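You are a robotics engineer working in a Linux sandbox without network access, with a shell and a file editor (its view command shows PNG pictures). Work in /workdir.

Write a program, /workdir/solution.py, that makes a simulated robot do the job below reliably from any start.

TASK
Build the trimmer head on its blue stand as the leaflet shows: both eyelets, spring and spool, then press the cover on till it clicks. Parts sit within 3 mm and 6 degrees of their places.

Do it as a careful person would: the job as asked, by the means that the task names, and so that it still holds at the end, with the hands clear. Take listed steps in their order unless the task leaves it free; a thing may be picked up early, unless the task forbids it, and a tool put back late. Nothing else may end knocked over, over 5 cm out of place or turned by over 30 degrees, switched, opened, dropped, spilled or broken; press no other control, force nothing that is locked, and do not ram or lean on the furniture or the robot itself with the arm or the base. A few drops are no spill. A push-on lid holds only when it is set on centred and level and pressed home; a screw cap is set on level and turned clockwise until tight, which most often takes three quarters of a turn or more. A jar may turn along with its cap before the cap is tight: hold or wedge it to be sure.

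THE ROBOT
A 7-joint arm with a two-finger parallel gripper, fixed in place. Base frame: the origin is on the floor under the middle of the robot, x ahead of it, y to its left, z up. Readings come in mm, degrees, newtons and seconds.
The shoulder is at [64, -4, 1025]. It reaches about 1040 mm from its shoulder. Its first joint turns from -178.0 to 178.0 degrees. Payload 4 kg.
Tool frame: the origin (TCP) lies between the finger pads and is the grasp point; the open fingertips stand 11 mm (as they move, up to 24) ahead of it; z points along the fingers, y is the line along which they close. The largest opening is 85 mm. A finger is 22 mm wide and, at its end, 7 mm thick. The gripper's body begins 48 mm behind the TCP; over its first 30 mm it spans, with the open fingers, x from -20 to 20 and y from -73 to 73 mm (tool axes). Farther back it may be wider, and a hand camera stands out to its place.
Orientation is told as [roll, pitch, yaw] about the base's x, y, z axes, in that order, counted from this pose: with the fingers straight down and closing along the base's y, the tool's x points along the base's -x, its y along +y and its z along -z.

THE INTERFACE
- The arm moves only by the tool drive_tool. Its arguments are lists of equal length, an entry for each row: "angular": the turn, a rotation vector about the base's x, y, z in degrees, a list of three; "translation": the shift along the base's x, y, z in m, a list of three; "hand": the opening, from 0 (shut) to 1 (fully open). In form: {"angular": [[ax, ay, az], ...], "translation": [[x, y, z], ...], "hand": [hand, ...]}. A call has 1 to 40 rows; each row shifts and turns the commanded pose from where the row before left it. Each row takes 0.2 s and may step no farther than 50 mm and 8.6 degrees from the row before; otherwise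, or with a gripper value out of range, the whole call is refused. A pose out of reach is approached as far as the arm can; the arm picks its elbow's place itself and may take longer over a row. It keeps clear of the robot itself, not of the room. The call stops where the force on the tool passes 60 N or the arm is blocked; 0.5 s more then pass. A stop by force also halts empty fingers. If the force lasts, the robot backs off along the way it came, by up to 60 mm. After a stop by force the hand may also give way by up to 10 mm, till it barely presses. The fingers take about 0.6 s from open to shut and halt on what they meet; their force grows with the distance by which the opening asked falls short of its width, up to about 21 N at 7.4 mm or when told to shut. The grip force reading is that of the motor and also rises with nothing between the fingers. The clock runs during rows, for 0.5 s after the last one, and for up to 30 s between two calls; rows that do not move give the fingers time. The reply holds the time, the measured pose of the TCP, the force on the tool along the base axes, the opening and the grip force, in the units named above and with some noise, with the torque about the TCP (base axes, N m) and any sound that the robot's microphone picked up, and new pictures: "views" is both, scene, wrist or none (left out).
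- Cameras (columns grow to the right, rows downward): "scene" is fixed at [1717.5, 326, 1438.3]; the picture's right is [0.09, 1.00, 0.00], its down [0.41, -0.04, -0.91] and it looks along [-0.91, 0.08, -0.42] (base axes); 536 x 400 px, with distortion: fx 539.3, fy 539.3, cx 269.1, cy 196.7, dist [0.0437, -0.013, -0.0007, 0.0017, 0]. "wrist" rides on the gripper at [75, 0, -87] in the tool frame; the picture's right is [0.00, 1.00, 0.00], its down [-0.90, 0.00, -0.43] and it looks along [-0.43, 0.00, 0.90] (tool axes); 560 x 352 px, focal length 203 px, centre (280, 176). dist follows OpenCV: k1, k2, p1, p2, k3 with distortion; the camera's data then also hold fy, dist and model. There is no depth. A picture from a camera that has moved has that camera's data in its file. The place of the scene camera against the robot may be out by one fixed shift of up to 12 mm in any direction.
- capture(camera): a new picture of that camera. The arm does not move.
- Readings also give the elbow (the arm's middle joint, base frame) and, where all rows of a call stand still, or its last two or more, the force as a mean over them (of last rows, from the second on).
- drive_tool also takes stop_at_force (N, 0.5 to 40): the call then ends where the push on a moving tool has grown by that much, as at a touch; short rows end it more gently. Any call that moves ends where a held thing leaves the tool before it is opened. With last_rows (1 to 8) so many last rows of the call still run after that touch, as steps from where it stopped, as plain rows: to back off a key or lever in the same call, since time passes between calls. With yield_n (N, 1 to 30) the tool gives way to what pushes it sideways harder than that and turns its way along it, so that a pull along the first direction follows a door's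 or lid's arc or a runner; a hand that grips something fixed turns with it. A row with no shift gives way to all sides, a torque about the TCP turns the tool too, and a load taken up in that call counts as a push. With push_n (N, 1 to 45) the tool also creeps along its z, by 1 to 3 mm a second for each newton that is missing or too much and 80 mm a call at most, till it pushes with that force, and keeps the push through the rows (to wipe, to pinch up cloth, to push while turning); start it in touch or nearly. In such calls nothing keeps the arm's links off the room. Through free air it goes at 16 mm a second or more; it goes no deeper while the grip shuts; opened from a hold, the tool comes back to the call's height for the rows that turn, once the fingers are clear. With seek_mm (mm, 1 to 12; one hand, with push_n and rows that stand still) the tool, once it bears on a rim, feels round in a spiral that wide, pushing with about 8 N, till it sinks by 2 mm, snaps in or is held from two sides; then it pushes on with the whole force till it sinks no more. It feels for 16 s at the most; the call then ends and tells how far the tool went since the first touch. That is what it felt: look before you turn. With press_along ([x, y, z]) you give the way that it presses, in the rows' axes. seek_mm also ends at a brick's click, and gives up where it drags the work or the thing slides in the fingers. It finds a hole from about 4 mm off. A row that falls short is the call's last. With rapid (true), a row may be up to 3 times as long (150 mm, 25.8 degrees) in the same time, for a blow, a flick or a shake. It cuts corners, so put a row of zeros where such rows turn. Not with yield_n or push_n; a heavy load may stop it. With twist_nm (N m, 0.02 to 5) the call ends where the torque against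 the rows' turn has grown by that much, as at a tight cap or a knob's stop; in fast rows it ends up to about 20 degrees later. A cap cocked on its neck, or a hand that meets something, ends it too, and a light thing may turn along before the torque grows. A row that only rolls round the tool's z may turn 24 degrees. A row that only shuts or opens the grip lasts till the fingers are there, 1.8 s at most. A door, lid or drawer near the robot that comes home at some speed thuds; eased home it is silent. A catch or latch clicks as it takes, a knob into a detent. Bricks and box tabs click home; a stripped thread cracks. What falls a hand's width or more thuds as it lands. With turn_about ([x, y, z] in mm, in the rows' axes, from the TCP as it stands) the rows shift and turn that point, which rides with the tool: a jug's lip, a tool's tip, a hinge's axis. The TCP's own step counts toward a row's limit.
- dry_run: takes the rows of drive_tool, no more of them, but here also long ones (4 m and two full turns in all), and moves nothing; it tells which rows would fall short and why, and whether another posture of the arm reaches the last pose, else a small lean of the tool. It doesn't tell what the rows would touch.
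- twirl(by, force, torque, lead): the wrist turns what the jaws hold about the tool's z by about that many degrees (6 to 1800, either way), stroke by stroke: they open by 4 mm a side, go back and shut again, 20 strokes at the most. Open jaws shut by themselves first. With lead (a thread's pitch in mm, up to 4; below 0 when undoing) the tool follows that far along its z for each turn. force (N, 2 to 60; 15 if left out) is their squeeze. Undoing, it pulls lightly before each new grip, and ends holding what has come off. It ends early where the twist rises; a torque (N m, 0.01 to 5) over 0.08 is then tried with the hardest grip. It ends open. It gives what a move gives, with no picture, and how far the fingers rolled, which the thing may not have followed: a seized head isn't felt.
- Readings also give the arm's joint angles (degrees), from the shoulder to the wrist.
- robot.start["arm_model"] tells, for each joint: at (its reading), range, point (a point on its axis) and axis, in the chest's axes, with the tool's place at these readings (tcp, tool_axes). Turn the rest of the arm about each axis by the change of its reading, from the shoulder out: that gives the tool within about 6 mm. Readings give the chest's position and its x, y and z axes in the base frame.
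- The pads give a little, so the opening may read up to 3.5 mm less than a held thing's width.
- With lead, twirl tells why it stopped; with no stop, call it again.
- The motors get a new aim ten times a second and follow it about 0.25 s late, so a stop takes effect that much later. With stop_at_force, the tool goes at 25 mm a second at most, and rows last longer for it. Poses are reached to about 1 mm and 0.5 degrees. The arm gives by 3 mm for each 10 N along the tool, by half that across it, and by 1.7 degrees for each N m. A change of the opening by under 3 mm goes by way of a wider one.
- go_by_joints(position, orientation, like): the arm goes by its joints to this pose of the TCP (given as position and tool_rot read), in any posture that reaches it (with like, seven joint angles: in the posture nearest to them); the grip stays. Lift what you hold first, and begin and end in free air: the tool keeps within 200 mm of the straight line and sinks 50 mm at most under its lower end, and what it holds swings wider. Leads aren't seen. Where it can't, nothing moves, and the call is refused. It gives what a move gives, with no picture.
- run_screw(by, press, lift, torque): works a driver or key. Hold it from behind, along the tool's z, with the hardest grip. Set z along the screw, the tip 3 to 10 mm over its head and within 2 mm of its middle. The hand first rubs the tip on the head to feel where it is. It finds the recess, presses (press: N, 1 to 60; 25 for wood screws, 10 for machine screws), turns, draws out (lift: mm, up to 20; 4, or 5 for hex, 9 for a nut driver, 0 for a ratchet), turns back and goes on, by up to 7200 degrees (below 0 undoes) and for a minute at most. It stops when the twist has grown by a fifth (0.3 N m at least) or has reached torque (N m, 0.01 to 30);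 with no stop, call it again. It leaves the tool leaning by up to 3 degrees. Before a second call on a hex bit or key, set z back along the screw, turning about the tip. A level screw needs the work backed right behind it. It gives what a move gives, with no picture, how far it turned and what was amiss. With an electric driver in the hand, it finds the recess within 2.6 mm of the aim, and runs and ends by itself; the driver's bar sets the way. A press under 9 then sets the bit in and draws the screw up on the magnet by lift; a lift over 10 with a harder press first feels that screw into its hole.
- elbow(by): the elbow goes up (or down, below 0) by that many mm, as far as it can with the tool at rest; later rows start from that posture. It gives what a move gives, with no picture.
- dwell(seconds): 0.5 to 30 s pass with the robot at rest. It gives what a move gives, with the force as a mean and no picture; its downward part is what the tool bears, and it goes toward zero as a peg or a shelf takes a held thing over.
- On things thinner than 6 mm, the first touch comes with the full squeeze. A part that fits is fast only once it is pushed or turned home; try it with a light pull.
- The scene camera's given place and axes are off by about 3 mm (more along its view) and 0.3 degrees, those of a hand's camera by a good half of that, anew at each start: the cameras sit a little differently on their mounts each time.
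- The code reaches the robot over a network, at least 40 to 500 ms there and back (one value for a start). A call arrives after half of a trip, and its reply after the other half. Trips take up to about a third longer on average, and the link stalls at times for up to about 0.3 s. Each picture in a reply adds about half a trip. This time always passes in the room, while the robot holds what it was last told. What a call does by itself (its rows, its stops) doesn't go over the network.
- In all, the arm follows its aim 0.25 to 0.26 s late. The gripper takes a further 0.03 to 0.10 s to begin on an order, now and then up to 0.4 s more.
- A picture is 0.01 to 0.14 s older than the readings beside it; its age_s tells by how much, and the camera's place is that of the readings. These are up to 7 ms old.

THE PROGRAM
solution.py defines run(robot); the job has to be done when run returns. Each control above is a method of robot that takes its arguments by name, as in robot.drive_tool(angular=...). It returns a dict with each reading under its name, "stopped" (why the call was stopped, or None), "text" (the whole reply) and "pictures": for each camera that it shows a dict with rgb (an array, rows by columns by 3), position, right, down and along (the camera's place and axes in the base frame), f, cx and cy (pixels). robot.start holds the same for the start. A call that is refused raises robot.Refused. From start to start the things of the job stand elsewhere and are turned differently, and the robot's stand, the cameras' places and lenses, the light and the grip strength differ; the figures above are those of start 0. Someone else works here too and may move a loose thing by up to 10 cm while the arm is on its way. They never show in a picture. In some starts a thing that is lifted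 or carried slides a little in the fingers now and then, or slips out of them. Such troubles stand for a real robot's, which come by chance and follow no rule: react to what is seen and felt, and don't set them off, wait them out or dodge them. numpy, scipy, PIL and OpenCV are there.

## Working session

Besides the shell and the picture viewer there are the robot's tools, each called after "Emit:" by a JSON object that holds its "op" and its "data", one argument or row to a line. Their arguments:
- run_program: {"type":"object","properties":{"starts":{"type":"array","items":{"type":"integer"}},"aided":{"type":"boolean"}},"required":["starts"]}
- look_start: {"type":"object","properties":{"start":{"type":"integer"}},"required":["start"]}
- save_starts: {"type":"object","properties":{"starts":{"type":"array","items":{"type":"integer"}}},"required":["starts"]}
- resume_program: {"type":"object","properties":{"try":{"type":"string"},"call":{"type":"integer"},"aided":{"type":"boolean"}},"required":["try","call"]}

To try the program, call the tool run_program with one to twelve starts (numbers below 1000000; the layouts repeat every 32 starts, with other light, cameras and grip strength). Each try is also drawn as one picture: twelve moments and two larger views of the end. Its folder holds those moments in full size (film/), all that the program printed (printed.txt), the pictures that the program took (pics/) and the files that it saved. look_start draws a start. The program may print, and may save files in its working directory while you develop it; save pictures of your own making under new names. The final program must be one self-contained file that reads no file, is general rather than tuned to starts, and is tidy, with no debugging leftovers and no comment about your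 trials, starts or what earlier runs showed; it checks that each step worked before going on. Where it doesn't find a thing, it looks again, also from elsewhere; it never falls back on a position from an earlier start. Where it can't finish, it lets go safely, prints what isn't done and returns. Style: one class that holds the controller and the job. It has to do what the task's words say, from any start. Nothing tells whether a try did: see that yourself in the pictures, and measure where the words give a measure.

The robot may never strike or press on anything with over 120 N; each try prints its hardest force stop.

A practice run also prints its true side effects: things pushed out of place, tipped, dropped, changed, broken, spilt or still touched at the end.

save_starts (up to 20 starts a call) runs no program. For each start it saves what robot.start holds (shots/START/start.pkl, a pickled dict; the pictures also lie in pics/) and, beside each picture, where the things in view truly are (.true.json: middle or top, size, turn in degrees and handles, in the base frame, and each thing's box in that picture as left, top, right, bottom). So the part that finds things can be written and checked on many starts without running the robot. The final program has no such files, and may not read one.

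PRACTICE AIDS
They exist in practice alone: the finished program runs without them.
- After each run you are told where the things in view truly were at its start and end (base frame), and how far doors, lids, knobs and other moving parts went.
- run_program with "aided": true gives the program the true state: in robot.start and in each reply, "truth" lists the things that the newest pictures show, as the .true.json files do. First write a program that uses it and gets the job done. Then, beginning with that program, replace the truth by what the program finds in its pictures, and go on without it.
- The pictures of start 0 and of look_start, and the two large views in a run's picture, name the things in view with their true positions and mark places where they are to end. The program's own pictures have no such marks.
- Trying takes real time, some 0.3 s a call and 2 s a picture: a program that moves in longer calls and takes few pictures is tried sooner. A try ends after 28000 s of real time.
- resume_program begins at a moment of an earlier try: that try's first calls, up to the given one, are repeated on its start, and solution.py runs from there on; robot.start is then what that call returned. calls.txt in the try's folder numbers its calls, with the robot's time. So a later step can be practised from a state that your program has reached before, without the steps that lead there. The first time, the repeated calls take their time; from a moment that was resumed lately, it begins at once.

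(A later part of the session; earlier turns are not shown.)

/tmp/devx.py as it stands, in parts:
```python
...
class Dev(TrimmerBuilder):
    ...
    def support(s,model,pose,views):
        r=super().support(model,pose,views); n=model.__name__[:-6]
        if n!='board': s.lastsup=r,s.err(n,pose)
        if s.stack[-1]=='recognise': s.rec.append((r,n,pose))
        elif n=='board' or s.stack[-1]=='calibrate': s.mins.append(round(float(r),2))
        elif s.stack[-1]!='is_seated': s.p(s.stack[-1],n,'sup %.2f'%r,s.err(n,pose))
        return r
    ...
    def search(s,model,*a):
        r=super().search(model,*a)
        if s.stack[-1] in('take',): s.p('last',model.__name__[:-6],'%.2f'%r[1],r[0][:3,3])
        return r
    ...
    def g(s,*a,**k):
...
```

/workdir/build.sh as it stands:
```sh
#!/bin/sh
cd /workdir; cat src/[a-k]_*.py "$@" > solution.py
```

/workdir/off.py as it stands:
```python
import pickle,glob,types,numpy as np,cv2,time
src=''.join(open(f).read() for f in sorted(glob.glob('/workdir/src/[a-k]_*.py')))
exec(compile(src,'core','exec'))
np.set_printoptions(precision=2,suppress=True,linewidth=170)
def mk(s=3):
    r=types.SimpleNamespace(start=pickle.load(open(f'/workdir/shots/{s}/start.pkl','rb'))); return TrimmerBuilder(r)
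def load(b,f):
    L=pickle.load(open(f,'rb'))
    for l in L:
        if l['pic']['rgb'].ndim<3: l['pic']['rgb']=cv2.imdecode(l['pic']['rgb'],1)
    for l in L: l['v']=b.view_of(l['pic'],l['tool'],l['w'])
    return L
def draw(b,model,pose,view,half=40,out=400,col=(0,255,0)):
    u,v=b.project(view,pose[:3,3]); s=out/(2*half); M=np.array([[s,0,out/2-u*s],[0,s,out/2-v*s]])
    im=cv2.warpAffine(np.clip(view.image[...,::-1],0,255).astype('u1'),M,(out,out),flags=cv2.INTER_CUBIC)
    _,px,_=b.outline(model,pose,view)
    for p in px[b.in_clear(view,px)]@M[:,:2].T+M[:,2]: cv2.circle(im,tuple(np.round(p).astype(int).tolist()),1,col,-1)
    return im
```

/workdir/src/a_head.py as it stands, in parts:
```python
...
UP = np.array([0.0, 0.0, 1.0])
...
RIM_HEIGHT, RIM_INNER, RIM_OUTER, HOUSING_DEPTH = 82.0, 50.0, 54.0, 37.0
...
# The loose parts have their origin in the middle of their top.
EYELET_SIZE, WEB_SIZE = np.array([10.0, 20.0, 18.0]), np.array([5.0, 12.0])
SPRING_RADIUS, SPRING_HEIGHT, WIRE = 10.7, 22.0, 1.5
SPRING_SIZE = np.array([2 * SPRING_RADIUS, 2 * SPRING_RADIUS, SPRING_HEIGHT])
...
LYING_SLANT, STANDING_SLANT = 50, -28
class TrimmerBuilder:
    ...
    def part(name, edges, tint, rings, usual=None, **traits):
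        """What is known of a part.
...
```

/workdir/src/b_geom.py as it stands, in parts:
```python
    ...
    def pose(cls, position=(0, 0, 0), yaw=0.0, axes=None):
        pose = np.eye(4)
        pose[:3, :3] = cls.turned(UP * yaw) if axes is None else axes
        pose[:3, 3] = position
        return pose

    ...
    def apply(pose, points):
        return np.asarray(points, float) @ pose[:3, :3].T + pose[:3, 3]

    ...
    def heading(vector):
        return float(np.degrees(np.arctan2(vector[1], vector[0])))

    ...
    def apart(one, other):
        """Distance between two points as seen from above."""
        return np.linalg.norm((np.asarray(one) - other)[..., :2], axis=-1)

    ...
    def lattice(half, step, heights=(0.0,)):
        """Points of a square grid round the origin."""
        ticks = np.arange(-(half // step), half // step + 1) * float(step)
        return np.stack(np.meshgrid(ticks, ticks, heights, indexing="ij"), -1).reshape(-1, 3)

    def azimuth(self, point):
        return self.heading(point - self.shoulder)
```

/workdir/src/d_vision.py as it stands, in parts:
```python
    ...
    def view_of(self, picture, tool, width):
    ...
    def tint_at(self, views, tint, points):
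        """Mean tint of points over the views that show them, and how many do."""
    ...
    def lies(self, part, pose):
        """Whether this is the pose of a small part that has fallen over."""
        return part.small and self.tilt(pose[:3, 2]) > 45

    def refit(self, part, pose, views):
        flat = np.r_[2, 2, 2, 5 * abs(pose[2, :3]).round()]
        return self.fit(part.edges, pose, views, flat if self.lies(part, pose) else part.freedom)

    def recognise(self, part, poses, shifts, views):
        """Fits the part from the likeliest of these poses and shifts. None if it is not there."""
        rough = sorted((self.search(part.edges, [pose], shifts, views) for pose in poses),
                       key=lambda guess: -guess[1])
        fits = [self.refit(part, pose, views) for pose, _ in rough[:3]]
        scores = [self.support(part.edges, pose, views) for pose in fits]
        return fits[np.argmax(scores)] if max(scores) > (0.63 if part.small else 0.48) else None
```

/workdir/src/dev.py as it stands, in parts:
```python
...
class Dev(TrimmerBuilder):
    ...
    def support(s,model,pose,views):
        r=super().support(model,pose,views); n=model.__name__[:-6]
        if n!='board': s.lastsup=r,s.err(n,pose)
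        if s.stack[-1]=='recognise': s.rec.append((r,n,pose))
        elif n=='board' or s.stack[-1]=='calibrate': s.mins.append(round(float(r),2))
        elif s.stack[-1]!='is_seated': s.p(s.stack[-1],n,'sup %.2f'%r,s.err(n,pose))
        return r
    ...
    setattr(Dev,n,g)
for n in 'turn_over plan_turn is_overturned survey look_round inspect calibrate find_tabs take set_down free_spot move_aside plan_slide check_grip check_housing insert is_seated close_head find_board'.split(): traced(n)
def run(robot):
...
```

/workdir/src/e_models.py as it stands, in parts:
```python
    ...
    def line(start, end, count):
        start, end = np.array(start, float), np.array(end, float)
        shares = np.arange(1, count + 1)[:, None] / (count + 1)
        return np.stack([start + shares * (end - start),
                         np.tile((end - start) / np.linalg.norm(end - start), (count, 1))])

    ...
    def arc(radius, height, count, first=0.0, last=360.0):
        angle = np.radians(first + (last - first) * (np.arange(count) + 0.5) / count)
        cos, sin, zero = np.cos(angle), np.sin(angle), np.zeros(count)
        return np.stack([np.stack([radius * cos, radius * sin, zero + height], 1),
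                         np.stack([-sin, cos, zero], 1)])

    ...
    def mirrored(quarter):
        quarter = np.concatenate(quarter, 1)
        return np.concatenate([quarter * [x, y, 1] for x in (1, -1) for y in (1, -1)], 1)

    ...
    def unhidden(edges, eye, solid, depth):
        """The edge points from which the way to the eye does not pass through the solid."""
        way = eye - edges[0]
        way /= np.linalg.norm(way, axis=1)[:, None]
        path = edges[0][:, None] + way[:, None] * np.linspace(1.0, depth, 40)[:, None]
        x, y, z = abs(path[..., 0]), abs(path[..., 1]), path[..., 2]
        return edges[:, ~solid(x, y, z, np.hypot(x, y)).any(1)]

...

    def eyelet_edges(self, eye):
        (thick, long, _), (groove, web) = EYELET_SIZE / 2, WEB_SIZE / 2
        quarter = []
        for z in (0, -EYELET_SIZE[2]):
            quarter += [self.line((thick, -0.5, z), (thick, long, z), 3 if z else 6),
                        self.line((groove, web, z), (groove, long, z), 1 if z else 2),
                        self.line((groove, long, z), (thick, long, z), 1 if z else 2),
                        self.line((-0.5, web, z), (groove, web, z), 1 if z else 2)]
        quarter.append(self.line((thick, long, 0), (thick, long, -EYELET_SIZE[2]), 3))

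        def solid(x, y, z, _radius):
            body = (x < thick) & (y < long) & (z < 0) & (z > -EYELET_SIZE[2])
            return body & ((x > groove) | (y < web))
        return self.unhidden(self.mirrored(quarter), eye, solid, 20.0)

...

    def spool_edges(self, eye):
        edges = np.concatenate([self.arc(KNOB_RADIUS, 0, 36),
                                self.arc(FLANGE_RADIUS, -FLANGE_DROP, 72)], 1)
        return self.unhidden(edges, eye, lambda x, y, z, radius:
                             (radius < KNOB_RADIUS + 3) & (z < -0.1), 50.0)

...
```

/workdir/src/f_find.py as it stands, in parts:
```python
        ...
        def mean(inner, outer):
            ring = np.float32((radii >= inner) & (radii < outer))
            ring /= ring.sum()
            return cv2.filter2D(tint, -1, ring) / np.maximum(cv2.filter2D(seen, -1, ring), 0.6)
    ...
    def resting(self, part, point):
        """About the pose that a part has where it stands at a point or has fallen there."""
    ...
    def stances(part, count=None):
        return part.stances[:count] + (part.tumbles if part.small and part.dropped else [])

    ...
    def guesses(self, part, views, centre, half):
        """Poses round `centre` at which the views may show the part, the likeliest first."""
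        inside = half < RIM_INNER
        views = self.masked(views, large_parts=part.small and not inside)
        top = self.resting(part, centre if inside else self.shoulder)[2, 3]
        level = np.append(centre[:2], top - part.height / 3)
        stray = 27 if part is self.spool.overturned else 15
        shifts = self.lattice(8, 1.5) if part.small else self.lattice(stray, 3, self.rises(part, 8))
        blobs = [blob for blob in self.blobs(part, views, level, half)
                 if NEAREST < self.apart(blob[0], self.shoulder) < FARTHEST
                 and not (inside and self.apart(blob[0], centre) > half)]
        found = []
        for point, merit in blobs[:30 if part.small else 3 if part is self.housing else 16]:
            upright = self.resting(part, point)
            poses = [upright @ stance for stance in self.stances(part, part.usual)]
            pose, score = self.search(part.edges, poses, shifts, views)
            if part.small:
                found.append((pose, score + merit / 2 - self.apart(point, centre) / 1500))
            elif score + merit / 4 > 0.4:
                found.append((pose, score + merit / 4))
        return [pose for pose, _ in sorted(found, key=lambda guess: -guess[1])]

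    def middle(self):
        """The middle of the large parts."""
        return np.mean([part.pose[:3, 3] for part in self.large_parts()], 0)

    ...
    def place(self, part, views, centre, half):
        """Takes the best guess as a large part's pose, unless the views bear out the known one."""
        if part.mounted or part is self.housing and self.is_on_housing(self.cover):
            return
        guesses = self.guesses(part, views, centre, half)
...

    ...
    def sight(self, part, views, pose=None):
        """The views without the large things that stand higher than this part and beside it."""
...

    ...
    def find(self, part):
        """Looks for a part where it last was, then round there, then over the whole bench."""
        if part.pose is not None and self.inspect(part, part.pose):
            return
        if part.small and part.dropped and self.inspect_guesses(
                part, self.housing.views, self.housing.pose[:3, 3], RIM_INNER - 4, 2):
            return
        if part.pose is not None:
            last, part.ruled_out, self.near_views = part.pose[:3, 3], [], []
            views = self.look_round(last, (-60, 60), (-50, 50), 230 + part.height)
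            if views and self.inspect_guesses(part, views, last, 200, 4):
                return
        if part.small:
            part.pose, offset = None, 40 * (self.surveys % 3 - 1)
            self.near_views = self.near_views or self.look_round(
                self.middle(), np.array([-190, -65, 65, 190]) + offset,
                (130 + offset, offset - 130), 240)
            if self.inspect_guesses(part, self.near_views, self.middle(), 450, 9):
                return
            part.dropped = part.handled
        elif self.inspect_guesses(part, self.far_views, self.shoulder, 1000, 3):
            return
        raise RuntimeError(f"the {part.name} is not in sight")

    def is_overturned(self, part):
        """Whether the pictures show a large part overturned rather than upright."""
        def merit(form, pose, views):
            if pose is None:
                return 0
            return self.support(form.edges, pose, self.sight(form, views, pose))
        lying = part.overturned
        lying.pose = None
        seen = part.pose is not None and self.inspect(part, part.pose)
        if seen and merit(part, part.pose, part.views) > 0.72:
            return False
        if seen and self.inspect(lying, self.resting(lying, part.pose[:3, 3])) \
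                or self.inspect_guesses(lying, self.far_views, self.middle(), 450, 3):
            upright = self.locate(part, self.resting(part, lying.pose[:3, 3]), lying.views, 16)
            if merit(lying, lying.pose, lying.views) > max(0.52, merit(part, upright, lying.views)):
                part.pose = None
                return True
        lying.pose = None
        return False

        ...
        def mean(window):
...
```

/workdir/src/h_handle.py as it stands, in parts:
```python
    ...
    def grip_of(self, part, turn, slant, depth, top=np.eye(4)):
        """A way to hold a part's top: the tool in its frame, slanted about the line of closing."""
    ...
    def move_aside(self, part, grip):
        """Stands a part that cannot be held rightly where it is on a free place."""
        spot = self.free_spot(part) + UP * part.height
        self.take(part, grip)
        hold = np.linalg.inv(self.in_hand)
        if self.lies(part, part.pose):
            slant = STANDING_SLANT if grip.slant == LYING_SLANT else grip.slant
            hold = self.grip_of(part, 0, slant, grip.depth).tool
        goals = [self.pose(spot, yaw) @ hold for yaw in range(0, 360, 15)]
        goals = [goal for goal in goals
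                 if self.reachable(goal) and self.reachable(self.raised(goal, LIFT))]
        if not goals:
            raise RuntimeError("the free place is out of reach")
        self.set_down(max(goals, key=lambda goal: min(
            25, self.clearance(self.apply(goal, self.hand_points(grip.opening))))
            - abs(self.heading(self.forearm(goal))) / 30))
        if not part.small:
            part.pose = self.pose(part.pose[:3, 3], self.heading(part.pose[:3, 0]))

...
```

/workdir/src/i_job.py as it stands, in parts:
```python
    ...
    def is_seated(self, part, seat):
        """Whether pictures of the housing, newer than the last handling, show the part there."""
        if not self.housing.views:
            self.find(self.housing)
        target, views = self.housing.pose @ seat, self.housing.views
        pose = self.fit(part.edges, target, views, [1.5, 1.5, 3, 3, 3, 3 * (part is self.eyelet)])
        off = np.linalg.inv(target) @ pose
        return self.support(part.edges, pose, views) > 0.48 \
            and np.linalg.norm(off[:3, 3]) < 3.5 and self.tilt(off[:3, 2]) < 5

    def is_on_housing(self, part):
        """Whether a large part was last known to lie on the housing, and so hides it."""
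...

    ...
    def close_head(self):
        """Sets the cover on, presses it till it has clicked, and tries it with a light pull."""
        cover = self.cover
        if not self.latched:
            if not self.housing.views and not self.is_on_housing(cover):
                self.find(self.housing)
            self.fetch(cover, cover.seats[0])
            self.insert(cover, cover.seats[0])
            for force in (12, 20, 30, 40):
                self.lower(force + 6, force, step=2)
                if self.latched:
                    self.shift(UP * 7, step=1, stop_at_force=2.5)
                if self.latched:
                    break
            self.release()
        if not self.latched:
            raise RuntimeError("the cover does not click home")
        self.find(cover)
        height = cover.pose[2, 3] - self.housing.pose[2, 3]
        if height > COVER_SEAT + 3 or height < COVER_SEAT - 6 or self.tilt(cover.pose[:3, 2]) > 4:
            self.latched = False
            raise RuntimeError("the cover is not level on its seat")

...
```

View /workdir/v/a.png

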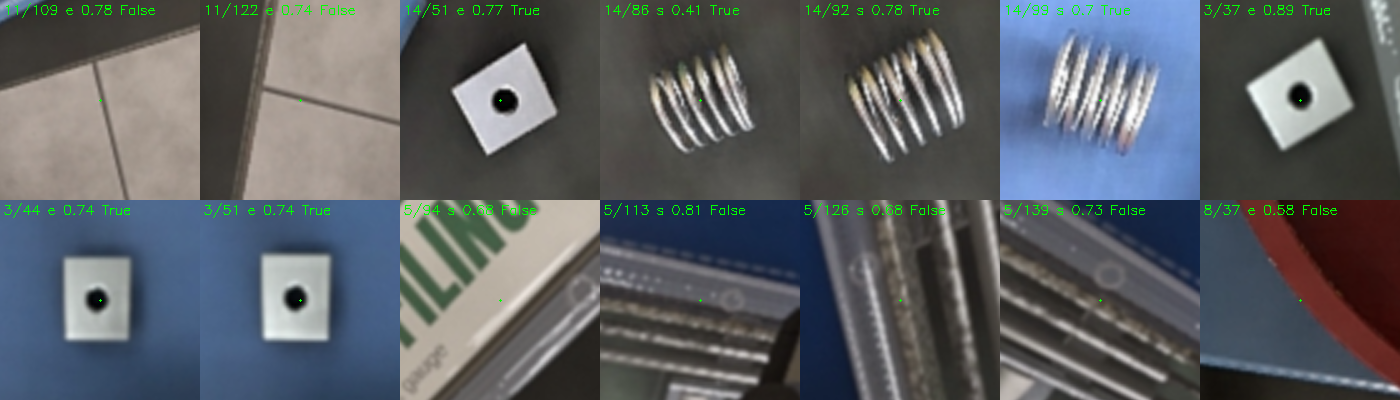

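```bash
cd /workdir; python - <<'E'
p='src/e_models.py'; s=open(p).read()
a=s.index('    def eyelet_edges'); b=s.index('    def spool_edges')
s=s[:a]+'''    def side_on(self, eye):
        return abs(eye[2]) < 0.8 * self.apart(eye, 0)

    def eyelet_edges(self, eye):
        (thick, long, tall), (groove, web) = EYELET_SIZE / [2, 2, 1], WEB_SIZE / 2
        quarter = []
        for z in (0, -tall):
            quarter += [self.line((thick, -0.5, z), (thick, long, z), 3 if z else 6),
                        self.line((groove, web, z), (groove, long, z), 1 if z else 2),
                        self.line((groove, long, z), (thick, long, z), 1 if z else 2),
                        self.line((-0.5, web, z), (groove, web, z), 1 if z else 2)]
        quarter.append(self.line((thick, long, 0), (thick, long, -tall), 3))
        edges = self.mirrored(quarter)
        if self.side_on(eye):
            hole = self.arc(LINE_HOLE_RADIUS, thick, 5, -90, 90)[..., [2, 0, 1]]
            hole[0] -= UP * tall / 2
            quarter += [hole, self.line((thick, long, 0), (thick, long, -tall), 4)]
            if abs(eye[1]) > abs(eye[0]):
                quarter.append(self.line((groove, long, 0), (groove, long, -tall), 7))
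            edges = self.mirrored(quarter)
            edges = edges[:, abs(edges[1] @ eye) < 0.85 * np.linalg.norm(eye)]

        def solid(x, y, z, _radius):
            return (x < thick) & (y < long) & (z < 0) & (z > -tall) & ((x > groove) | (y < web))
        return self.unhidden(edges, eye, solid, 20.0)

    def spring_edges(self, eye):
        if self.side_on(eye):
            side = self.heading(eye)
            return np.concatenate([self.arc(SPRING_RADIUS, z, 9, side - 65, side + 65)
                                   for z in np.linspace(-1, 1 - SPRING_HEIGHT, 7)], 1)
        edges = np.concatenate([self.arc(SPRING_RADIUS, -WIRE, 48),
                                self.arc(SPRING_RADIUS, 1 - SPRING_HEIGHT, 18)], 1)
        return self.unhidden(edges, eye, lambda x, y, z, radius:
                             (radius < SPRING_RADIUS + 0.5) & (z < -WIRE - 0.1), 25.0)

'''+s[b:]
open(p,'w').write(s)
p='src/a_head.py'; s=open(p).read()
s=s.replace('''EYELET_SIZE, WEB_SIZE = np.array([10.0, 20.0, 18.0]), np.array([5.0, 12.0])
''','''EYELET_SIZE, WEB_SIZE, LINE_HOLE_RADIUS = np.array([10.0, 20.0, 18.0]), np.array([5.0, 12.0]), 2.9
''')
open(p,'w').write(s)
E
cat > t23.py <<'E'
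from off import *
b=mk(); D=pickle.load(open('lying.pkl','rb'))
for d in D:
    l=d['l']; v=b.view_of(dict(l['pic'],rgb=cv2.imdecode(l['pic']['rgb'],1)),l['tool'],l['w']); b.camera_fix=l['fix']; b.bench=l['bench']; b.board=l['board']
    for n in('housing','spool','cover'): getattr(b,n).pose=l['poses'].get(n)
    p=getattr(b,d['name']); p.dropped=True
    c=np.array(d['T']['centre'])+[2,-2,0] if d['T'] else d['p']
    up=b.resting(p,c); views=b.sight(p,[v],up)
    rough=sorted((b.search(p.edges,[up@s],b.lattice(9,1),views) for s in b.stances(p)),key=lambda g:-g[1])
    fits=[b.refit(p,q,views) for q,_ in rough[:3]]; sc=[b.support(p.edges,q,views) for q in fits]; q=fits[np.argmax(sc)]
    ax=[a for a in q[:3,:3].T if abs(a[2])<.5]
    cont=[[b.support(p.edges,b.pose(a*s*23)@q,views) for s in(1,-1)] for a in ax]
    mid=b.apply(q,-UP*p.height/2)
    if d['T'] and d['T']['tilt']<20 and not b.lies(p,q): continue
    if d['T'] or max(sc)>.5: print(d['r'][4:],d['k'],d['name'],'T' if d['T'] else '-', d['T'] and (d['T']['tilt'],d['T']['foot_top_z']),'old %.2f new %.2f'%(d['sup'],max(sc)),'up',q[2,:3].round().astype(int),'err',d['T'] and mid-d['T']['centre'],np.array(cont).ravel(), 'shiny %.2f'%b.tint_at(views,'shiny',mid+b.lattice(7,1))[0].mean())
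E
python t23.py
```

```text
start11 37 eyelet T (90, [800.0, 820.0]) old 0.29 new 0.90 up [0 1 0] err [-0.53 -0.36  0.76] [ 0.    0.01  0.01 -0.23] shiny 0.33
start11 43 eyelet T (90, [800.0, 820.0]) old 0.55 new 0.91 up [0 1 0] err [-0.6 -0.3  1.1] [ 0.01 -0.01  0.01 -0.17] shiny 0.38
start11 59 eyelet - None old 0.28 new 0.51 up [-1  0  0] err None [ 0.41  0.43  0.02 -0.01] shiny 0.04
start11 60 eyelet - None old 0.26 new 0.51 up [-1  0  0] err None [ 0.41  0.42  0.03 -0.01] shiny 0.04
start11 85 eyelet T (90, [800.0, 820.0]) old 0.63 new 0.90 up [0 1 0] err [-0.48 -0.2   1.19] [ 0.   -0.    0.   -0.22] shiny 0.27
start11 92 eyelet T (90, [804.0, 824.0]) old 0.61 new 0.83 up [0 1 0] err [-0.92  0.17 -2.71] [-0.02  0.    0.02  0.04] shiny 0.34
start11 101 eyelet T (90, [804.0, 824.0]) old 0.57 new 0.76 up [0 1 0] err [-1.06  0.38 -2.48] [-0.04 -0.01  0.02  0.02] shiny 0.28
start11 109 eyelet - None old 0.78 new 0.61 up [-1  0  0] err None [0.44 0.55 0.03 0.11] shiny 0.04
start11 122 eyelet - None old 0.74 new 0.61 up [-1  0  0] err None [0.45 0.13 0.12 0.09] shiny 0.04
start14 51 eyelet T (90, [800.0, 810.0]) old 0.77 new 0.97 up [-1  0  0] err [ 1.12 -0.33  1.16] [ 0.03  0.08 -0.06  0.06] shiny 0.87
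start14 86 spring T (90, [800.0, 821.0]) old 0.41 new 0.78 up [-1  0  0] err [ 0.37 -0.68  2.09] [-0.    0.02  0.    0.05] shiny 0.50
start14 92 spring T (90, [800.0, 821.0]) old 0.78 new 0.78 up [-1  0  0] err [ 1.54 -0.99  1.36] [0.   0.01 0.06 0.03] shiny 0.47
start14 99 spring T (90, [804.0, 825.0]) old 0.70 new 0.69 up [-1  0  0] err [ 1.14 -0.46 -1.52] [-0.03 -0.03 -0.02  0.1 ] shiny 0.57
start14 106 spring T (180, [804.0, 826.0]) old 0.92 new 0.92 up [0 0 1] err [ 0.11 -0.71 -1.16] [0.09 0.01 0.03 0.06] shiny 0.06
start3 37 eyelet T (90, [800.0, 810.0]) old 0.89 new 0.97 up [-1  0  0] err [-0.48  0.79  1.5 ] [0.04 0.02 0.01 0.02] shiny 0.86
start3 44 eyelet T (90, [804.0, 814.0]) old 0.74 new 0.96 up [-1  0  0] err [-0.57  0.68 -2.45] [0.05 0.13 0.04 0.27] shiny 0.80
start3 51 eyelet T (90, [804.0, 814.0]) old 0.74 new 0.97 up [-1  0  0] err [-0.59  1.13 -2.06] [0.05 0.15 0.03 0.23] shiny 0.83
start5 94 spring - None old 0.68 new 0.67 up [-1  0  0] err None [ 0.37  0.39 -0.35  0.  ] shiny 0.20
start5 113 spring - None old 0.81 new 0.81 up [-1  0  0] err None [0.81 0.64 0.37 0.06] shiny 0.19
start5 126 spring - None old 0.68 new 0.65 up [-1  0  0] err None [0.31 0.5  0.24 0.06] shiny 0.18
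start5 139 spring - None old 0.73 new 0.75 up [-1  0  0] err None [ 0.51  0.47  0.42 -0.09] shiny 0.29
start8 38 eyelet - None old 0.52 new 0.74 up [-1  0  0] err None [0.39 0.53 0.   0.  ] shiny 0.07
start8 39 eyelet T (90, [800.0, 820.0]) old 0.63 new 0.78 up [0 1 0] err [0.76 0.68 1.83] [-0.    0.13 -0.    0.01] shiny 0.29
start8 52 eyelet T (90, [800.0, 820.0]) old 0.82 new 0.86 up [0 1 0] err [1.28 1.02 1.46] [ 0.    0.4  -0.    0.04] shiny 0.53
start8 65 eyelet T (90, [800.0, 820.0]) old 0.72 new 0.83 up [0 1 0] err [1.15 1.06 1.71] [-0.    0.38  0.    0.07] shiny 0.31
start8 78 eyelet T (90, [800.0, 820.0]) old 0.65 new 0.85 up [0 1 0] err [1.06 0.92 1.42] [-0.    0.29  0.    0.02] shiny 0.51
```

```bash
cd /workdir; python - <<'E'
def sub(p,a,b):
    s=open(p).read(); assert s.count(a)==1,(p,a,s.count(a)); open(p,'w').write(s.replace(a,b))
sub('src/d_vision.py','''    def recognise(self, part, poses, shifts, views):''','''    def run_on(self, part, pose, views):
        """How far the edges of a lying part run on past both its ends, as a true one's do not."""
        ways = [23 * axis for axis in pose[:3, :3].T if self.lies(part, pose) and abs(axis[2]) < 0.5]
        return max([0] + [min(self.support(part.edges, self.pose(end) @ pose, views)
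                              for end in (way, -way)) for way in ways])

    def recognise(self, part, poses, shifts, views):''')
sub('src/d_vision.py','''        scores = [self.support(part.edges, pose, views) for pose in fits]
''','''        scores = [self.support(part.edges, pose, views) - self.run_on(part, pose, views)
                  for pose in fits]
''')
sub('src/d_vision.py','''        ways = [23 * axis for axis in pose[:3, :3].T if self.lies(part, pose) and abs(axis[2]) < 0.5]
        return max([0] + [min(self.support(part.edges, self.pose(end) @ pose, views)
                              for end in (way, -way)) for way in ways])
''','''        axes = [axis for axis in pose[:3, :3].T if self.lies(part, pose) and abs(axis[2]) < 0.5]
        return max([0] + [min(self.support(part.edges, self.pose(axis * far) @ pose, views)
                              for far in (23, -23)) for axis in axes])
''')
sub('src/f_find.py','''                found.append((pose, score + merit / 2 - self.apart(point, centre) / 1500))
''','''                score -= self.run_on(part, pose, views) + self.apart(point, centre) / 1500
                found.append((pose, score + merit / 2))
''')
sub('src/f_find.py','''                part, self.housing.views, self.housing.pose[:3, 3], RIM_INNER - 4, 2):''','''                part, self.housing_views(), self.housing.pose[:3, 3], RIM_INNER - 4, 2):''')
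sub('src/f_find.py','''    def is_overturned(self, part):''','''    def housing_views(self):
        """Close pictures of the housing that are newer than the last handling."""
        if not self.housing.views:
            self.find(self.housing)
        return self.housing.views

    def is_overturned(self, part):''')
sub('src/i_job.py','''        """Whether pictures of the housing, newer than the last handling, show the part there."""
        if not self.housing.views:
            self.find(self.housing)
        target, views = self.housing.pose @ seat, self.housing.views
''','''        """Whether pictures of the housing show the part on this seat."""
        views = self.housing_views()
        target = self.housing.pose @ seat
''')
sub('src/i_job.py','''            if not self.housing.views and not self.is_on_housing(cover):
                self.find(self.housing)
''','''            if not self.is_on_housing(cover):
                self.housing_views()
''')
sub('src/h_handle.py','''        hold = np.linalg.inv(self.in_hand)
        if self.lies(part, part.pose):
            slant = STANDING_SLANT if grip.slant == LYING_SLANT else grip.slant
            hold = self.grip_of(part, 0, slant, grip.depth).tool
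        goals = [self.pose(spot, yaw) @ hold for yaw in range(0, 360, 15)]
''','''        hold, yaws = np.linalg.inv(self.in_hand), range(0, 360, 15)
        if grip.slant == LYING_SLANT:
            hold = self.grip_of(part, 0, STANDING_SLANT, grip.depth).tool
        elif self.lies(part, part.pose):
            hold = self.pose(axes=part.pose[:3, :3]) @ hold
            yaws = self.azimuth(spot) - self.heading(part.pose[:3, 2]) + np.array([0, 180])
        goals = [self.pose(spot, yaw) @ hold for yaw in yaws]
''')
sub('src/h_handle.py','''        """Stands a part that cannot be held rightly where it is on a free place."""
''','''        """Puts a part that cannot be held rightly where it is on a free place.

        A small one that lies is stood up on the way, or laid so that it can be next time.
        """
''')
sub('src/dev.py',"        if s.stack[-1]=='recognise': s.rec","        if s.stack[-1]=='run_on': pass\n        elif s.stack[-1]=='recognise': s.rec")
sub('src/dev.py',"'turn_over plan_turn","'run_on turn_over plan_turn")
E
cat > t24.py <<'E'
from off import *
import sys
# t24.py run name first last(near views) : rank of the true part among the guesses
b=mk(); L=load(b,f'runs/{sys.argv[1]}/log.pkl'); name=sys.argv[2]; p=getattr(b,name); p.dropped=True
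G=[]; g=[]
for k,l in enumerate(L):
    if l['name'].endswith('look_round') and 'free' not in l['name'] and 'slide' not in l['name']: g.append(k)
    elif g: G.append(g); g=[]
for g in G:
    if g[0]<int(sys.argv[3]): continue
    l=L[g[-1]]; b.camera_fix=l['fix']; b.bench=l['bench']; b.board=l['board']
    for n in('housing','spool','cover'): getattr(b,n).pose=l['poses'].get(n)
    c,h=(b.middle(),450) if len(g)>4 else (l['poses'][name][:3,3],200)
    t=time.time(); R=b.guesses(p,[L[k]['v'] for k in g],c,h)
    T={tuple(t['centre']) for k in g for t in L[k]['truth'] if name in t['name']}
    print(g,'%.0fs'%(time.time()-t),c,[(t,[(i,b.lies(p,r)) for i,r in enumerate(R) if b.apart(b.apply(r,-UP*p.height/2),np.array(t))<12]) for t in T])
E
python t24.py 039_start5 spring 80; python t24.py 039_start11 eyelet 30;python t24.py 039_start8 eyelet 30; awk 'length>100{print FILENAME": "FNR}' src/[a-k]_*.py
```

```text
[90, 91, 92, 93] 3s [698.4  165.3  823.98] [((795.0, 151.0, 811.0), [(0, False)])]
[109, 110, 111, 112] 3s [784.8  235.21 811.81] [((795.0, 151.0, 811.0), [(0, True)])]
[39, 40, 41, 42] 11s [649.7  338.1  820.05] [((561.0, 248.0, 809.0), [(1, False)]), ((652.0, 359.0, 810.0), [(0, True)])]
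[50, 51, 52, 53, 54, 55, 56, 57] 19s [676.04 239.6  864.56] [((652.0, 359.0, 810.0), [(2, True)]), ((526.0, 421.0, 873.0), [])]
[74, 75, 76, 77, 78, 79, 80, 81] 18s [676.04 239.6  864.56] [((652.0, 359.0, 810.0), [(0, True)]), ((526.0, 421.0, 873.0), [])]
[102, 103, 104, 105] 10s [631.38 258.48 814.81] [((641.0, 259.0, 814.0), [(1, True)]), ((526.0, 421.0, 873.0), [])]
[33, 34, 35, 36] 11s [574.9 276.5 820.3] [((589.0, 389.0, 810.0), [(0, True)]), ((342.0, 378.0, 809.0), [])]
```

```bash
cd /workdir; cat src/dev.py src/exp9.py > /tmp/devx.py; ./build.sh /tmp/devx.py; python -c "import solution"
```

```text
(no output)
```

Emit:
{"op": "run_program", "data": {
  "starts": [5,8,11,27,28,1,17,24],
  "aided": true
}}

```text
start 5: the program ran to its end; ended at 932 s after 543 calls; force stops 0; side effects: none; picture: runs/040_start5/film.png
truly, at the start (base frame, mm): trimmer head stand middle [561.0, 307.0, 846.0], turned 138.0 degrees; line eyelet middle [703.0, 256.0, 809.0], turned -141.0 degrees; line eyelet middle [617.0, 207.0, 809.0], turned -173.0 degrees; feed spring middle [921.0, 48.0, 811.0], turned -66.0 degrees; line spool middle [722.0, 115.0, 835.0], turned -77.0 degrees; head cover middle [815.0, -6.0, 823.0], turned -35.0 degrees; trimmer head leaflet middle [301.0, 525.0, 933.0], turned -42.0 degrees
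truly, at the end (base frame, mm): trimmer head stand middle [561.0, 307.0, 846.0], turned 138.0 degrees; line eyelet middle [707.0, 13.0, 809.0], turned -141.0 degrees; line eyelet middle [617.0, 207.0, 809.0], turned -173.0 degrees; feed spring middle [921.0, 48.0, 811.0], turned -66.0 degrees; line spool middle [722.0, 115.0, 835.0], turned -77.0 degrees; head cover middle [815.0, -6.0, 823.0], turned -35.0 degrees; blue head parts tray middle [737.0, 56.0, 810.0], turned -45.0 degrees; flange nut middle [909.0, 131.0, 804.0], turned -45.0 degrees; flange nut middle [933.0, 92.0, 804.0], turned -25.0 degrees; depth gauge middle [838.0, 252.0, 805.0], turned -46.0 degrees; filing kit lid middle [799.0, 300.0, 826.0], turned to -0.0 degrees (shut 0.0, open 120.0); roller guide middle [860.0, 270.0, 808.0], turned -48.0 degrees; spark plug middle [974.0, 160.0, 807.0], turned 35.0 degrees; filing kit pack middle [799.0, 300.0, 808.0], turned -48.0 degrees; spark plug middle [1004.0, 122.0, 807.0], turned 51.0 degrees; round file middle [836.0, 324.0, 812.0], turned 132.0 degrees
truly, parts that move: filing kit lid turns from 0 (shut) to 120 (open) degrees: -0 at the start, -0 to -0 on the way, -0 at the end; left guide roller turns from -36000 (shut) to 36000 (open) degrees: -36000 at the start, -36000 to -36000 on the way, -36000 at the end; right guide roller turns from -36000 (shut) to 36000 (open) degrees: -36000 at the start, -36000 to -36000 on the way, -36000 at the end
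GAVE UP
Setback: the eyelet is no longer where it was. Setback: the fingers met something beside the eyelet. Drop eyelet way Setback: the eyelet slipped out of the fingers. Setback: the eyelet cannot be held rightly. Setback: the eyelet cannot be held rightly. done 1 calls 542 pics 129 real 1124 j3 52 F 2

start 8: the program ran to its end; ended at 644 s after 328 calls; force stops 0; side effects: none; picture: runs/040_start8/film.png
truly, at the start (base frame, mm): trimmer head stand middle [440.0, 422.0, 846.0], turned 135.0 degrees; line eyelet middle [646.0, 199.0, 813.0], turned 118.0 degrees; line eyelet middle [342.0, 378.0, 809.0], turned -115.0 degrees; feed spring middle [615.0, 73.0, 815.0], turned -23.0 degrees; line spool middle [578.0, 228.0, 835.0], turned -39.0 degrees; head cover middle [749.0, -10.0, 818.0], turned -52.0 degrees; trimmer head leaflet middle [170.0, 612.0, 933.0], turned -48.0 degrees; blue head parts tray middle [627.0, 158.0, 810.0], turned -39.0 degrees; filing kit lid middle [693.0, 406.0, 826.0], turned to -0.0 degrees (shut 0.0, open 120.0); file handle middle [678.0, 450.0, 814.0], turned -48.0 degrees
truly, at the end (base frame, mm): trimmer head stand middle [440.0, 422.0, 846.0], turned 135.0 degrees; line eyelet middle [477.0, 385.0, 873.0], turned 135.0 degrees; line eyelet middle [403.0, 459.0, 873.0], turned -45.0 degrees; feed spring middle [440.0, 424.0, 856.0], turned -52.0 degrees; line spool middle [578.0, 228.0, 835.0], turned -39.0 degrees; head cover middle [749.0, -10.0, 818.0], turned -52.0 degrees; file handle middle [678.0, 450.0, 814.0], turned -48.0 degrees; filing kit lid middle [693.0, 406.0, 826.0], turned to -0.0 degrees (shut 0.0, open 120.0); filing kit pack middle [693.0, 406.0, 808.0],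 turned -48.0 degrees; round file middle [729.0, 430.0, 812.0], turned 133.0 degrees; round file middle [735.0, 435.0, 812.0], turned 132.0 degrees; flat file middle [745.0, 436.0, 817.0], turned -48.0 degrees; depth gauge middle [732.0, 357.0, 805.0], turned -45.0 degrees; left guide roller middle [745.0, 386.0, 809.0], turned to -36000.0 degrees (shut -36000.0, open 36000.0); roller guide middle [754.0, 375.0, 808.0], turned -48.0 degrees; right guide roller middle [764.0, 365.0, 809.0], turned to -36000.0 degrees (shut -36000.0, open 36000.0)
truly, parts that move: filing kit lid turns from 0 (shut) to 120 (open) degrees: -0 at the start, -0 to -0 on the way, -0 at the end; left guide roller turns from -36000 (shut) to 36000 (open) degrees: -36000 at the start, -36000 to -36000 on the way, -36000 at the end; right guide roller turns from -36000 (shut) to 36000 (open) degrees: -36000 at the start, -36000 to -36000 on the way, -36000 at the end
Drop eyelet in Setback: the eyelet slipped out of the fingers. Drop spring in Setback: the spring slipped out of the fingers. done 3 calls 328 pics 71 real 819 j3 49 F 2

start 11: the program ran to its end; ended at 628 s after 397 calls; force stops 0; side effects: none; picture: runs/040_start11/film.png
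truly, at the start (base frame, mm): trimmer head stand middle [530.0, 426.0, 846.0], turned -127.0 degrees; line eyelet middle [561.0, 248.0, 809.0], turned 24.0 degrees; line eyelet middle [652.0, 340.0, 809.0], turned -62.0 degrees; feed spring middle [616.0, 317.0, 811.0], turned 45.0 degrees; line spool middle [731.0, 218.0, 835.0], turned -134.0 degrees; head cover middle [807.0, 118.0, 823.0], turned -26.0 degrees; trimmer head leaflet middle [292.0, 644.0, 933.0], turned -47.0 degrees
truly, at the end (base frame, mm): trimmer head stand middle [530.0, 426.0, 846.0], turned -127.0 degrees; line eyelet middle [498.0, 384.0, 873.0], turned -127.0 degrees; line eyelet middle [561.0, 468.0, 873.0], turned 53.0 degrees; feed spring middle [530.0, 427.0, 856.0], turned -155.0 degrees; line spool middle [731.0, 218.0, 835.0], turned -134.0 degrees; head cover middle [807.0, 118.0, 823.0], turned -26.0 degrees; filing kit lid middle [798.0, 441.0, 826.0], turned to -0.0 degrees (shut 0.0, open 120.0); file handle middle [784.0, 486.0, 814.0], turned -48.0 degrees; filing kit pack middle [799.0, 442.0, 808.0], turned -47.0 degrees; round file middle [835.0, 465.0, 812.0], turned 133.0 degrees; depth gauge middle [838.0, 393.0, 805.0], turned -45.0 degrees; round file middle [841.0, 471.0, 812.0], turned 133.0 degrees; blue head parts tray middle [746.0, 201.0, 810.0], turned -45.0 degrees; left guide roller middle [851.0, 421.0, 809.0], turned to -36000.0 degrees (shut -36000.0, open 36000.0); flat file middle [851.0, 472.0, 817.0], turned -47.0 degrees; roller guide middle [860.0, 411.0, 808.0], turned -47.0 degrees
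truly, parts that move: filing kit lid turns from 0 (shut) to 120 (open) degrees: -0 at the start, -0 to -0 on the way, -0 at the end; left guide roller turns from -36000 (shut) to 36000 (open) degrees: -36000 at the start, -36000 to -36000 on the way, -36000 at the end; right guide roller turns from -36000 (shut) to 36000 (open) degrees: -36000 at the start, -36000 to -36000 on the way, -36000 at the end
Drop eyelet in Setback: the eyelet slipped out of the fingers. Drop spring way Setback: the spring slipped out of the fingers. done 3 calls 396 pics 84 real 889 j3 54 F 5

start 27: the program ran to its end; ended at 1106 s after 579 calls; force stops 0; side effects: none; picture: runs/040_start27/film.png
truly, at the start (base frame, mm): trimmer head stand middle [413.0, 403.0, 846.0], turned -47.0 degrees; line eyelet middle [676.0, 240.0, 813.0], turned 77.0 degrees; line eyelet middle [713.0, 274.0, 813.0], turned 91.0 degrees; feed spring middle [674.0, 53.0, 811.0], turned 1.0 degrees; line spool middle [626.0, 321.0, 835.0], turned -59.0 degrees; head cover middle [782.0, 116.0, 822.0], turned -142.0 degrees
truly, at the end (base frame, mm): trimmer head stand middle [413.0, 403.0, 846.0], turned -47.0 degrees; line eyelet middle [448.0, 365.0, 873.0], turned 133.0 degrees; line eyelet middle [377.0, 441.0, 873.0], turned 133.0 degrees; line spool middle [626.0, 321.0, 835.0], turned -59.0 degrees; head cover middle [782.0, 116.0, 822.0], turned -142.0 degrees; flange nut middle [838.0, 273.0, 804.0], turned -45.0 degrees; flange nut middle [863.0, 234.0, 804.0], turned -25.0 degrees; spark plug middle [904.0, 301.0, 807.0], turned 35.0 degrees; blue head parts tray middle [676.0, 214.0, 810.0], turned -42.0 degrees; spark plug middle [933.0, 264.0, 807.0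], turned 51.0 degrees; depth gauge middle [767.0, 393.0, 805.0], turned -45.0 degrees; right guide roller middle [799.0, 401.0, 809.0], turned to -36000.0 degrees (shut -36000.0, open 36000.0); roller guide middle [789.0, 411.0, 808.0], turned -47.0 degrees; left guide roller middle [780.0, 421.0, 809.0], turned to -36000.0 degrees (shut -36000.0, open 36000.0); filing kit lid middle [728.0, 441.0, 826.0], turned to -0.0 degrees (shut 0.0, open 120.0); filing kit pack middle [728.0, 442.0, 808.0], turned -47.0 degrees
truly, parts that move: filing kit lid turns from 0 (shut) to 120 (open) degrees: -0 at the start, -0 to -0 on the way, -0 at the end; left guide roller turns from -36000 (shut) to 36000 (open) degrees: -36000 at the start, -36000 to -36000 on the way, -36000 at the end; right guide roller turns from -36000 (shut) to 36000 (open) degrees: -36000 at the start, -36000 to -36000 on the way, -36000 at the end; case front flap turns from 0 (shut) to 90 (open) degrees: 90.2 at the start, 90.2 to 90.2 on the way, 90.2 at the end
GAVE UP
Drop eyelet lift Setback: the eyelet slipped out of the fingers. Setback: the fingers did not close on the eyelet. Drop spring way Setback: the spring slipped out of the fingers. Setback: the fingers did not close on the spring. Setback: the fingers did not close on the spring. Setback: the fingers did not close on the spring. Setback: the spring is not in sight. done 2 calls 577 pics 157 real 1248 j3 65 F 4

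start 28: the program ran to its end; ended at 527 s after 299 calls; force stops 0; side effects: none; picture: runs/040_start28/film.png
truly, at the start (base frame, mm): trimmer head stand middle [296.0, 517.0, 846.0], turned 93.0 degrees; line eyelet middle [312.0, 347.0, 809.0], turned 1.0 degrees; line eyelet middle [645.0, 278.0, 813.0], turned -69.0 degrees; feed spring middle [597.0, 306.0, 815.0], turned 94.0 degrees; line spool middle [491.0, 365.0, 835.0], turned -55.0 degrees; head cover middle [548.0, 223.0, 822.0], turned -129.0 degrees; blue head parts tray middle [512.0, 320.0, 810.0], turned -43.0 degrees; flange nut middle [686.0, 340.0, 804.0], turned -25.0 degrees; flange nut middle [661.0, 379.0, 804.0], turned -45.0 degrees; air filter middle [799.0, 304.0, 809.0], turned -35.0 degrees; spark plug middle [757.0, 370.0, 807.0], turned 51.0 degrees; spark plug middle [727.0, 407.0, 807.0], turned 35.0 degrees; air filter middle [848.0, 241.0, 809.0], turned -51.0 degrees
truly, at the end (base frame, mm): trimmer head stand middle [296.0, 517.0, 846.0], turned 93.0 degrees; line eyelet middle [299.0, 465.0, 873.0], turned -87.0 degrees; line eyelet middle [293.0, 569.0, 873.0], turned -86.0 degrees; feed spring middle [295.0, 516.0, 856.0], turned -176.0 degrees; line spool middle [491.0, 365.0, 835.0], turned -55.0 degrees; head cover middle [548.0, 223.0, 822.0], turned -129.0 degrees; trimmer head leaflet middle [37.0, 783.0, 933.0], turned -45.0 degrees; file handle middle [537.0, 592.0, 814.0], turned -48.0 degrees; filing kit lid middle [551.0, 547.0, 826.0], turned to -0.0 degrees (shut 0.0, open 120.0); filing kit pack middle [551.0, 548.0, 808.0], turned -47.0 degrees; tuning screwdriver middle [213.0, 892.0, 803.0], turned -50.0 degrees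; round file middle [588.0, 571.0, 812.0], turned 133.0 degrees; round file middle [593.0, 577.0, 812.0], turned 133.0 degrees; flat file middle [603.0, 578.0, 817.0], turned -47.0 degrees; depth gauge middle [590.0, 499.0, 805.0], turned -45.0 degrees; left guide roller middle [603.0, 527.0, 809.0], turned to -36000.0 degrees (shut -36000.0, open 36000.0)
truly, parts that move: filing kit lid turns from 0 (shut) to 120 (open) degrees: -0 at the start, -0 to -0 on the way, -0 at the end; right guide roller turns from -36000 (shut) to 36000 (open) degrees: -36000 at the start, -36000 to -36000 on the way, -36000 at the end; left guide roller turns from -36000 (shut) to 36000 (open) degrees: -36000 at the start, -36000 to -36000 on the way, -36000 at the end; bench scale tare button slides from 0 (shut) to 2 (open) mm: -0 at the start, -0 to -0 on the way, -0 at the end
Drop eyelet in Setback: the eyelet slipped out of the fingers. Drop spring in Setback: the spring slipped out of the fingers. done 3 calls 298 pics 67 real 708 j3 62 F 2

start 1: the program ran to its end; ended at 506 s after 287 calls; force stops 0; side effects: none; picture: runs/040_start1/film.png
truly, at the start (base frame, mm): trimmer head stand middle [370.0, 366.0, 846.0], turned 34.0 degrees; line eyelet middle [530.0, 100.0, 809.0], turned -83.0 degrees; line eyelet middle [622.0, 70.0, 813.0], turned 40.0 degrees; feed spring middle [424.0, 215.0, 811.0], turned 103.0 degrees; line spool middle [530.0, 225.0, 835.0], turned -35.0 degrees; head cover middle [735.0, 159.0, 822.0], turned 107.0 degrees; blue head parts tray middle [604.0, 202.0, 810.0], turned -45.0 degrees; filing kit lid middle [657.0, 441.0, 826.0], turned to -0.0 degrees (shut 0.0, open 120.0); filing kit pack middle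 [657.0, 441.0, 808.0], turned -47.0 degrees; file handle middle [643.0, 486.0, 814.0], turned -48.0 degrees
truly, at the end (base frame, mm): trimmer head stand middle [444.0, 405.0, 846.0], turned 34.0 degrees; line eyelet middle [487.0, 434.0, 873.0], turned 34.0 degrees; line eyelet middle [400.0, 376.0, 873.0], turned -146.0 degrees; feed spring middle [445.0, 405.0, 856.0], turned 120.0 degrees; line spool middle [530.0, 225.0, 835.0], turned -36.0 degrees; head cover middle [735.0, 159.0, 822.0], turned 107.0 degrees; file handle middle [643.0, 486.0, 814.0], turned -48.0 degrees; filing kit lid middle [657.0, 441.0, 826.0], turned to -0.0 degrees (shut 0.0, open 120.0); filing kit pack middle [657.0, 441.0, 808.0], turned -47.0 degrees; round file middle [694.0, 465.0, 812.0], turned 133.0 degrees; round file middle [700.0, 471.0, 812.0], turned 133.0 degrees; flat file middle [709.0, 472.0, 817.0], turned -47.0 degrees; depth gauge middle [696.0, 393.0, 805.0], turned -45.0 degrees; left guide roller middle [709.0, 421.0, 809.0], turned to -36000.0 degrees (shut -36000.0, open 36000.0); roller guide middle [719.0, 411.0, 808.0], turned -47.0 degrees; right guide roller middle [728.0, 401.0, 809.0], turned to -36000.0 degrees (shut -36000.0, open 36000.0)
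truly, parts that move: filing kit lid turns from 0 (shut) to 120 (open) degrees: -0 at the start, -0 to -0 on the way, -0 at the end; left guide roller turns from -36000 (shut) to 36000 (open) degrees: -36000 at the start, -36000 to -36000 on the way, -36000 at the end; right guide roller turns from -36000 (shut) to 36000 (open) degrees: -36000 at the start, -36000 to -36000 on the way, -36000 at the end
Drop eyelet lift Setback: the eyelet slipped out of the fingers. Drop spring lift Setback: the spring slipped out of the fingers. done 3 calls 286 pics 70 real 729 j3 43 F 3

start 17: the program ran to its end; ended at 587 s after 333 calls; force stops 0; side effects: none; picture: runs/040_start17/film.png
truly, at the start (base frame, mm): trimmer head stand middle [578.0, 353.0, 846.0], turned -53.0 degrees; line eyelet middle [636.0, 90.0, 809.0], turned 5.0 degrees; line eyelet middle [678.0, 35.0, 809.0], turned 50.0 degrees; feed spring middle [905.0, 132.0, 811.0], turned 84.0 degrees; line spool middle [693.0, 225.0, 835.0], turned -122.0 degrees; head cover middle [824.0, 2.0, 821.0], turned -87.0 degrees; blue head parts tray middle [746.0, 131.0, 810.0], turned -45.0 degrees
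truly, at the end (base frame, mm): trimmer head stand middle [578.0, 353.0, 846.0], turned -53.0 degrees; line eyelet middle [547.0, 395.0, 873.0], turned -52.0 degrees; line eyelet middle [610.0, 311.0, 873.0], turned 127.0 degrees; feed spring middle [580.0, 353.0, 856.0], turned 62.0 degrees; line spool middle [692.0, 226.0, 835.0], turned -122.0 degrees; head cover middle [823.0, 2.0, 821.0], turned -88.0 degrees; file handle middle [784.0, 415.0, 814.0], turned -48.0 degrees; filing kit lid middle [799.0, 371.0, 826.0], turned to -0.0 degrees (shut 0.0, open 120.0); filing kit pack middle [799.0, 371.0, 808.0], turned -47.0 degrees; round file middle [835.0, 395.0, 812.0], turned 133.0 degrees; round file middle [841.0, 400.0, 812.0], turned 133.0 degrees; flat file middle [851.0, 401.0, 817.0], turned -47.0 degrees; depth gauge middle [838.0, 322.0, 805.0], turned -45.0 degrees; left guide roller middle [851.0, 351.0, 809.0], turned to -36000.0 degrees (shut -36000.0, open 36000.0); trimmer head leaflet middle [310.0, 533.0, 933.0], turned -46.0 degrees; roller guide middle [860.0, 340.0, 808.0], turned -47.0 degrees
truly, parts that move: filing kit lid turns from 0 (shut) to 120 (open) degrees: -0 at the start, -0 to -0 on the way, -0 at the end; left guide roller turns from -36000 (shut) to 36000 (open) degrees: -36000 at the start, -36000 to -36000 on the way, -36000 at the end; right guide roller turns from -36000 (shut) to 36000 (open) degrees: -36000 at the start, -36000 to -36000 on the way, -36000 at the end
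Drop eyelet way Setback: the eyelet slipped out of the fingers. Drop spring lift Setback: the spring slipped out of the fingers. done 3 calls 331 pics 71 real 802 j3 44 F 5

start 24: the program ran to its end; ended at 534 s after 327 calls; force stops 0; side effects: none; picture: runs/040_start24/film.png
truly, at the start (base frame, mm): trimmer head stand middle [566.0, 453.0, 846.0], turned -46.0 degrees; line eyelet middle [601.0, 169.0, 809.0], turned 53.0 degrees; line eyelet middle [503.0, 320.0, 809.0], turned -85.0 degrees; feed spring middle [704.0, 158.0, 815.0], turned 136.0 degrees; line spool middle [651.0, 311.0, 835.0], turned 131.0 degrees; head cover middle [868.0, 207.0, 821.0], turned -113.0 degrees
truly, at the end (base frame, mm): trimmer head stand middle [551.0, 456.0, 846.0], turned -47.0 degrees; line eyelet middle [516.0, 493.0, 873.0], turned 134.0 degrees; line eyelet middle [587.0, 417.0, 873.0], turned -46.0 degrees; feed spring middle [553.0, 455.0, 856.0], turned 155.0 degrees; line spool middle [651.0, 311.0, 835.0], turned 131.0 degrees; head cover middle [868.0, 207.0, 821.0], turned -113.0 degrees; file handle middle [749.0, 521.0, 814.0], turned -48.0 degrees; filing kit lid middle [763.0, 477.0, 826.0], turned to -0.0 degrees (shut 0.0, open 120.0); filing kit pack middle [763.0, 477.0, 808.0], turned -47.0 degrees; flat file middle [815.0, 507.0, 817.0], turned -47.0 degrees; depth gauge middle [802.0, 428.0, 805.0], turned -45.0 degrees; roller guide middle [825.0, 446.0, 808.0], turned -47.0 degrees; blue head parts tray middle [711.0, 237.0, 810.0], turned -45.0 degrees; trimmer head leaflet middle [248.0, 703.0, 933.0], turned -40.0 degrees; tuning screwdriver middle [425.0, 821.0, 803.0], turned -50.0 degrees; flange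 nut middle [873.0, 308.0, 804.0], turned -45.0 degrees
truly, parts that move: filing kit lid turns from 0 (shut) to 120 (open) degrees: -0 at the start, -0 to -0 on the way, -0 at the end; left guide roller turns from -36000 (shut) to 36000 (open) degrees: -36000 at the start, -36000 to -36000 on the way, -36000 at the end; right guide roller turns from -36000 (shut) to 36000 (open) degrees: -36000 at the start, -36000 to -36000 on the way, -36000 at the end
Drop eyelet way Setback: the eyelet slipped out of the fingers. Drop spring lift Setback: the spring slipped out of the fingers. done 3 calls 325 pics 72 real 756 j3 48 F 13
```

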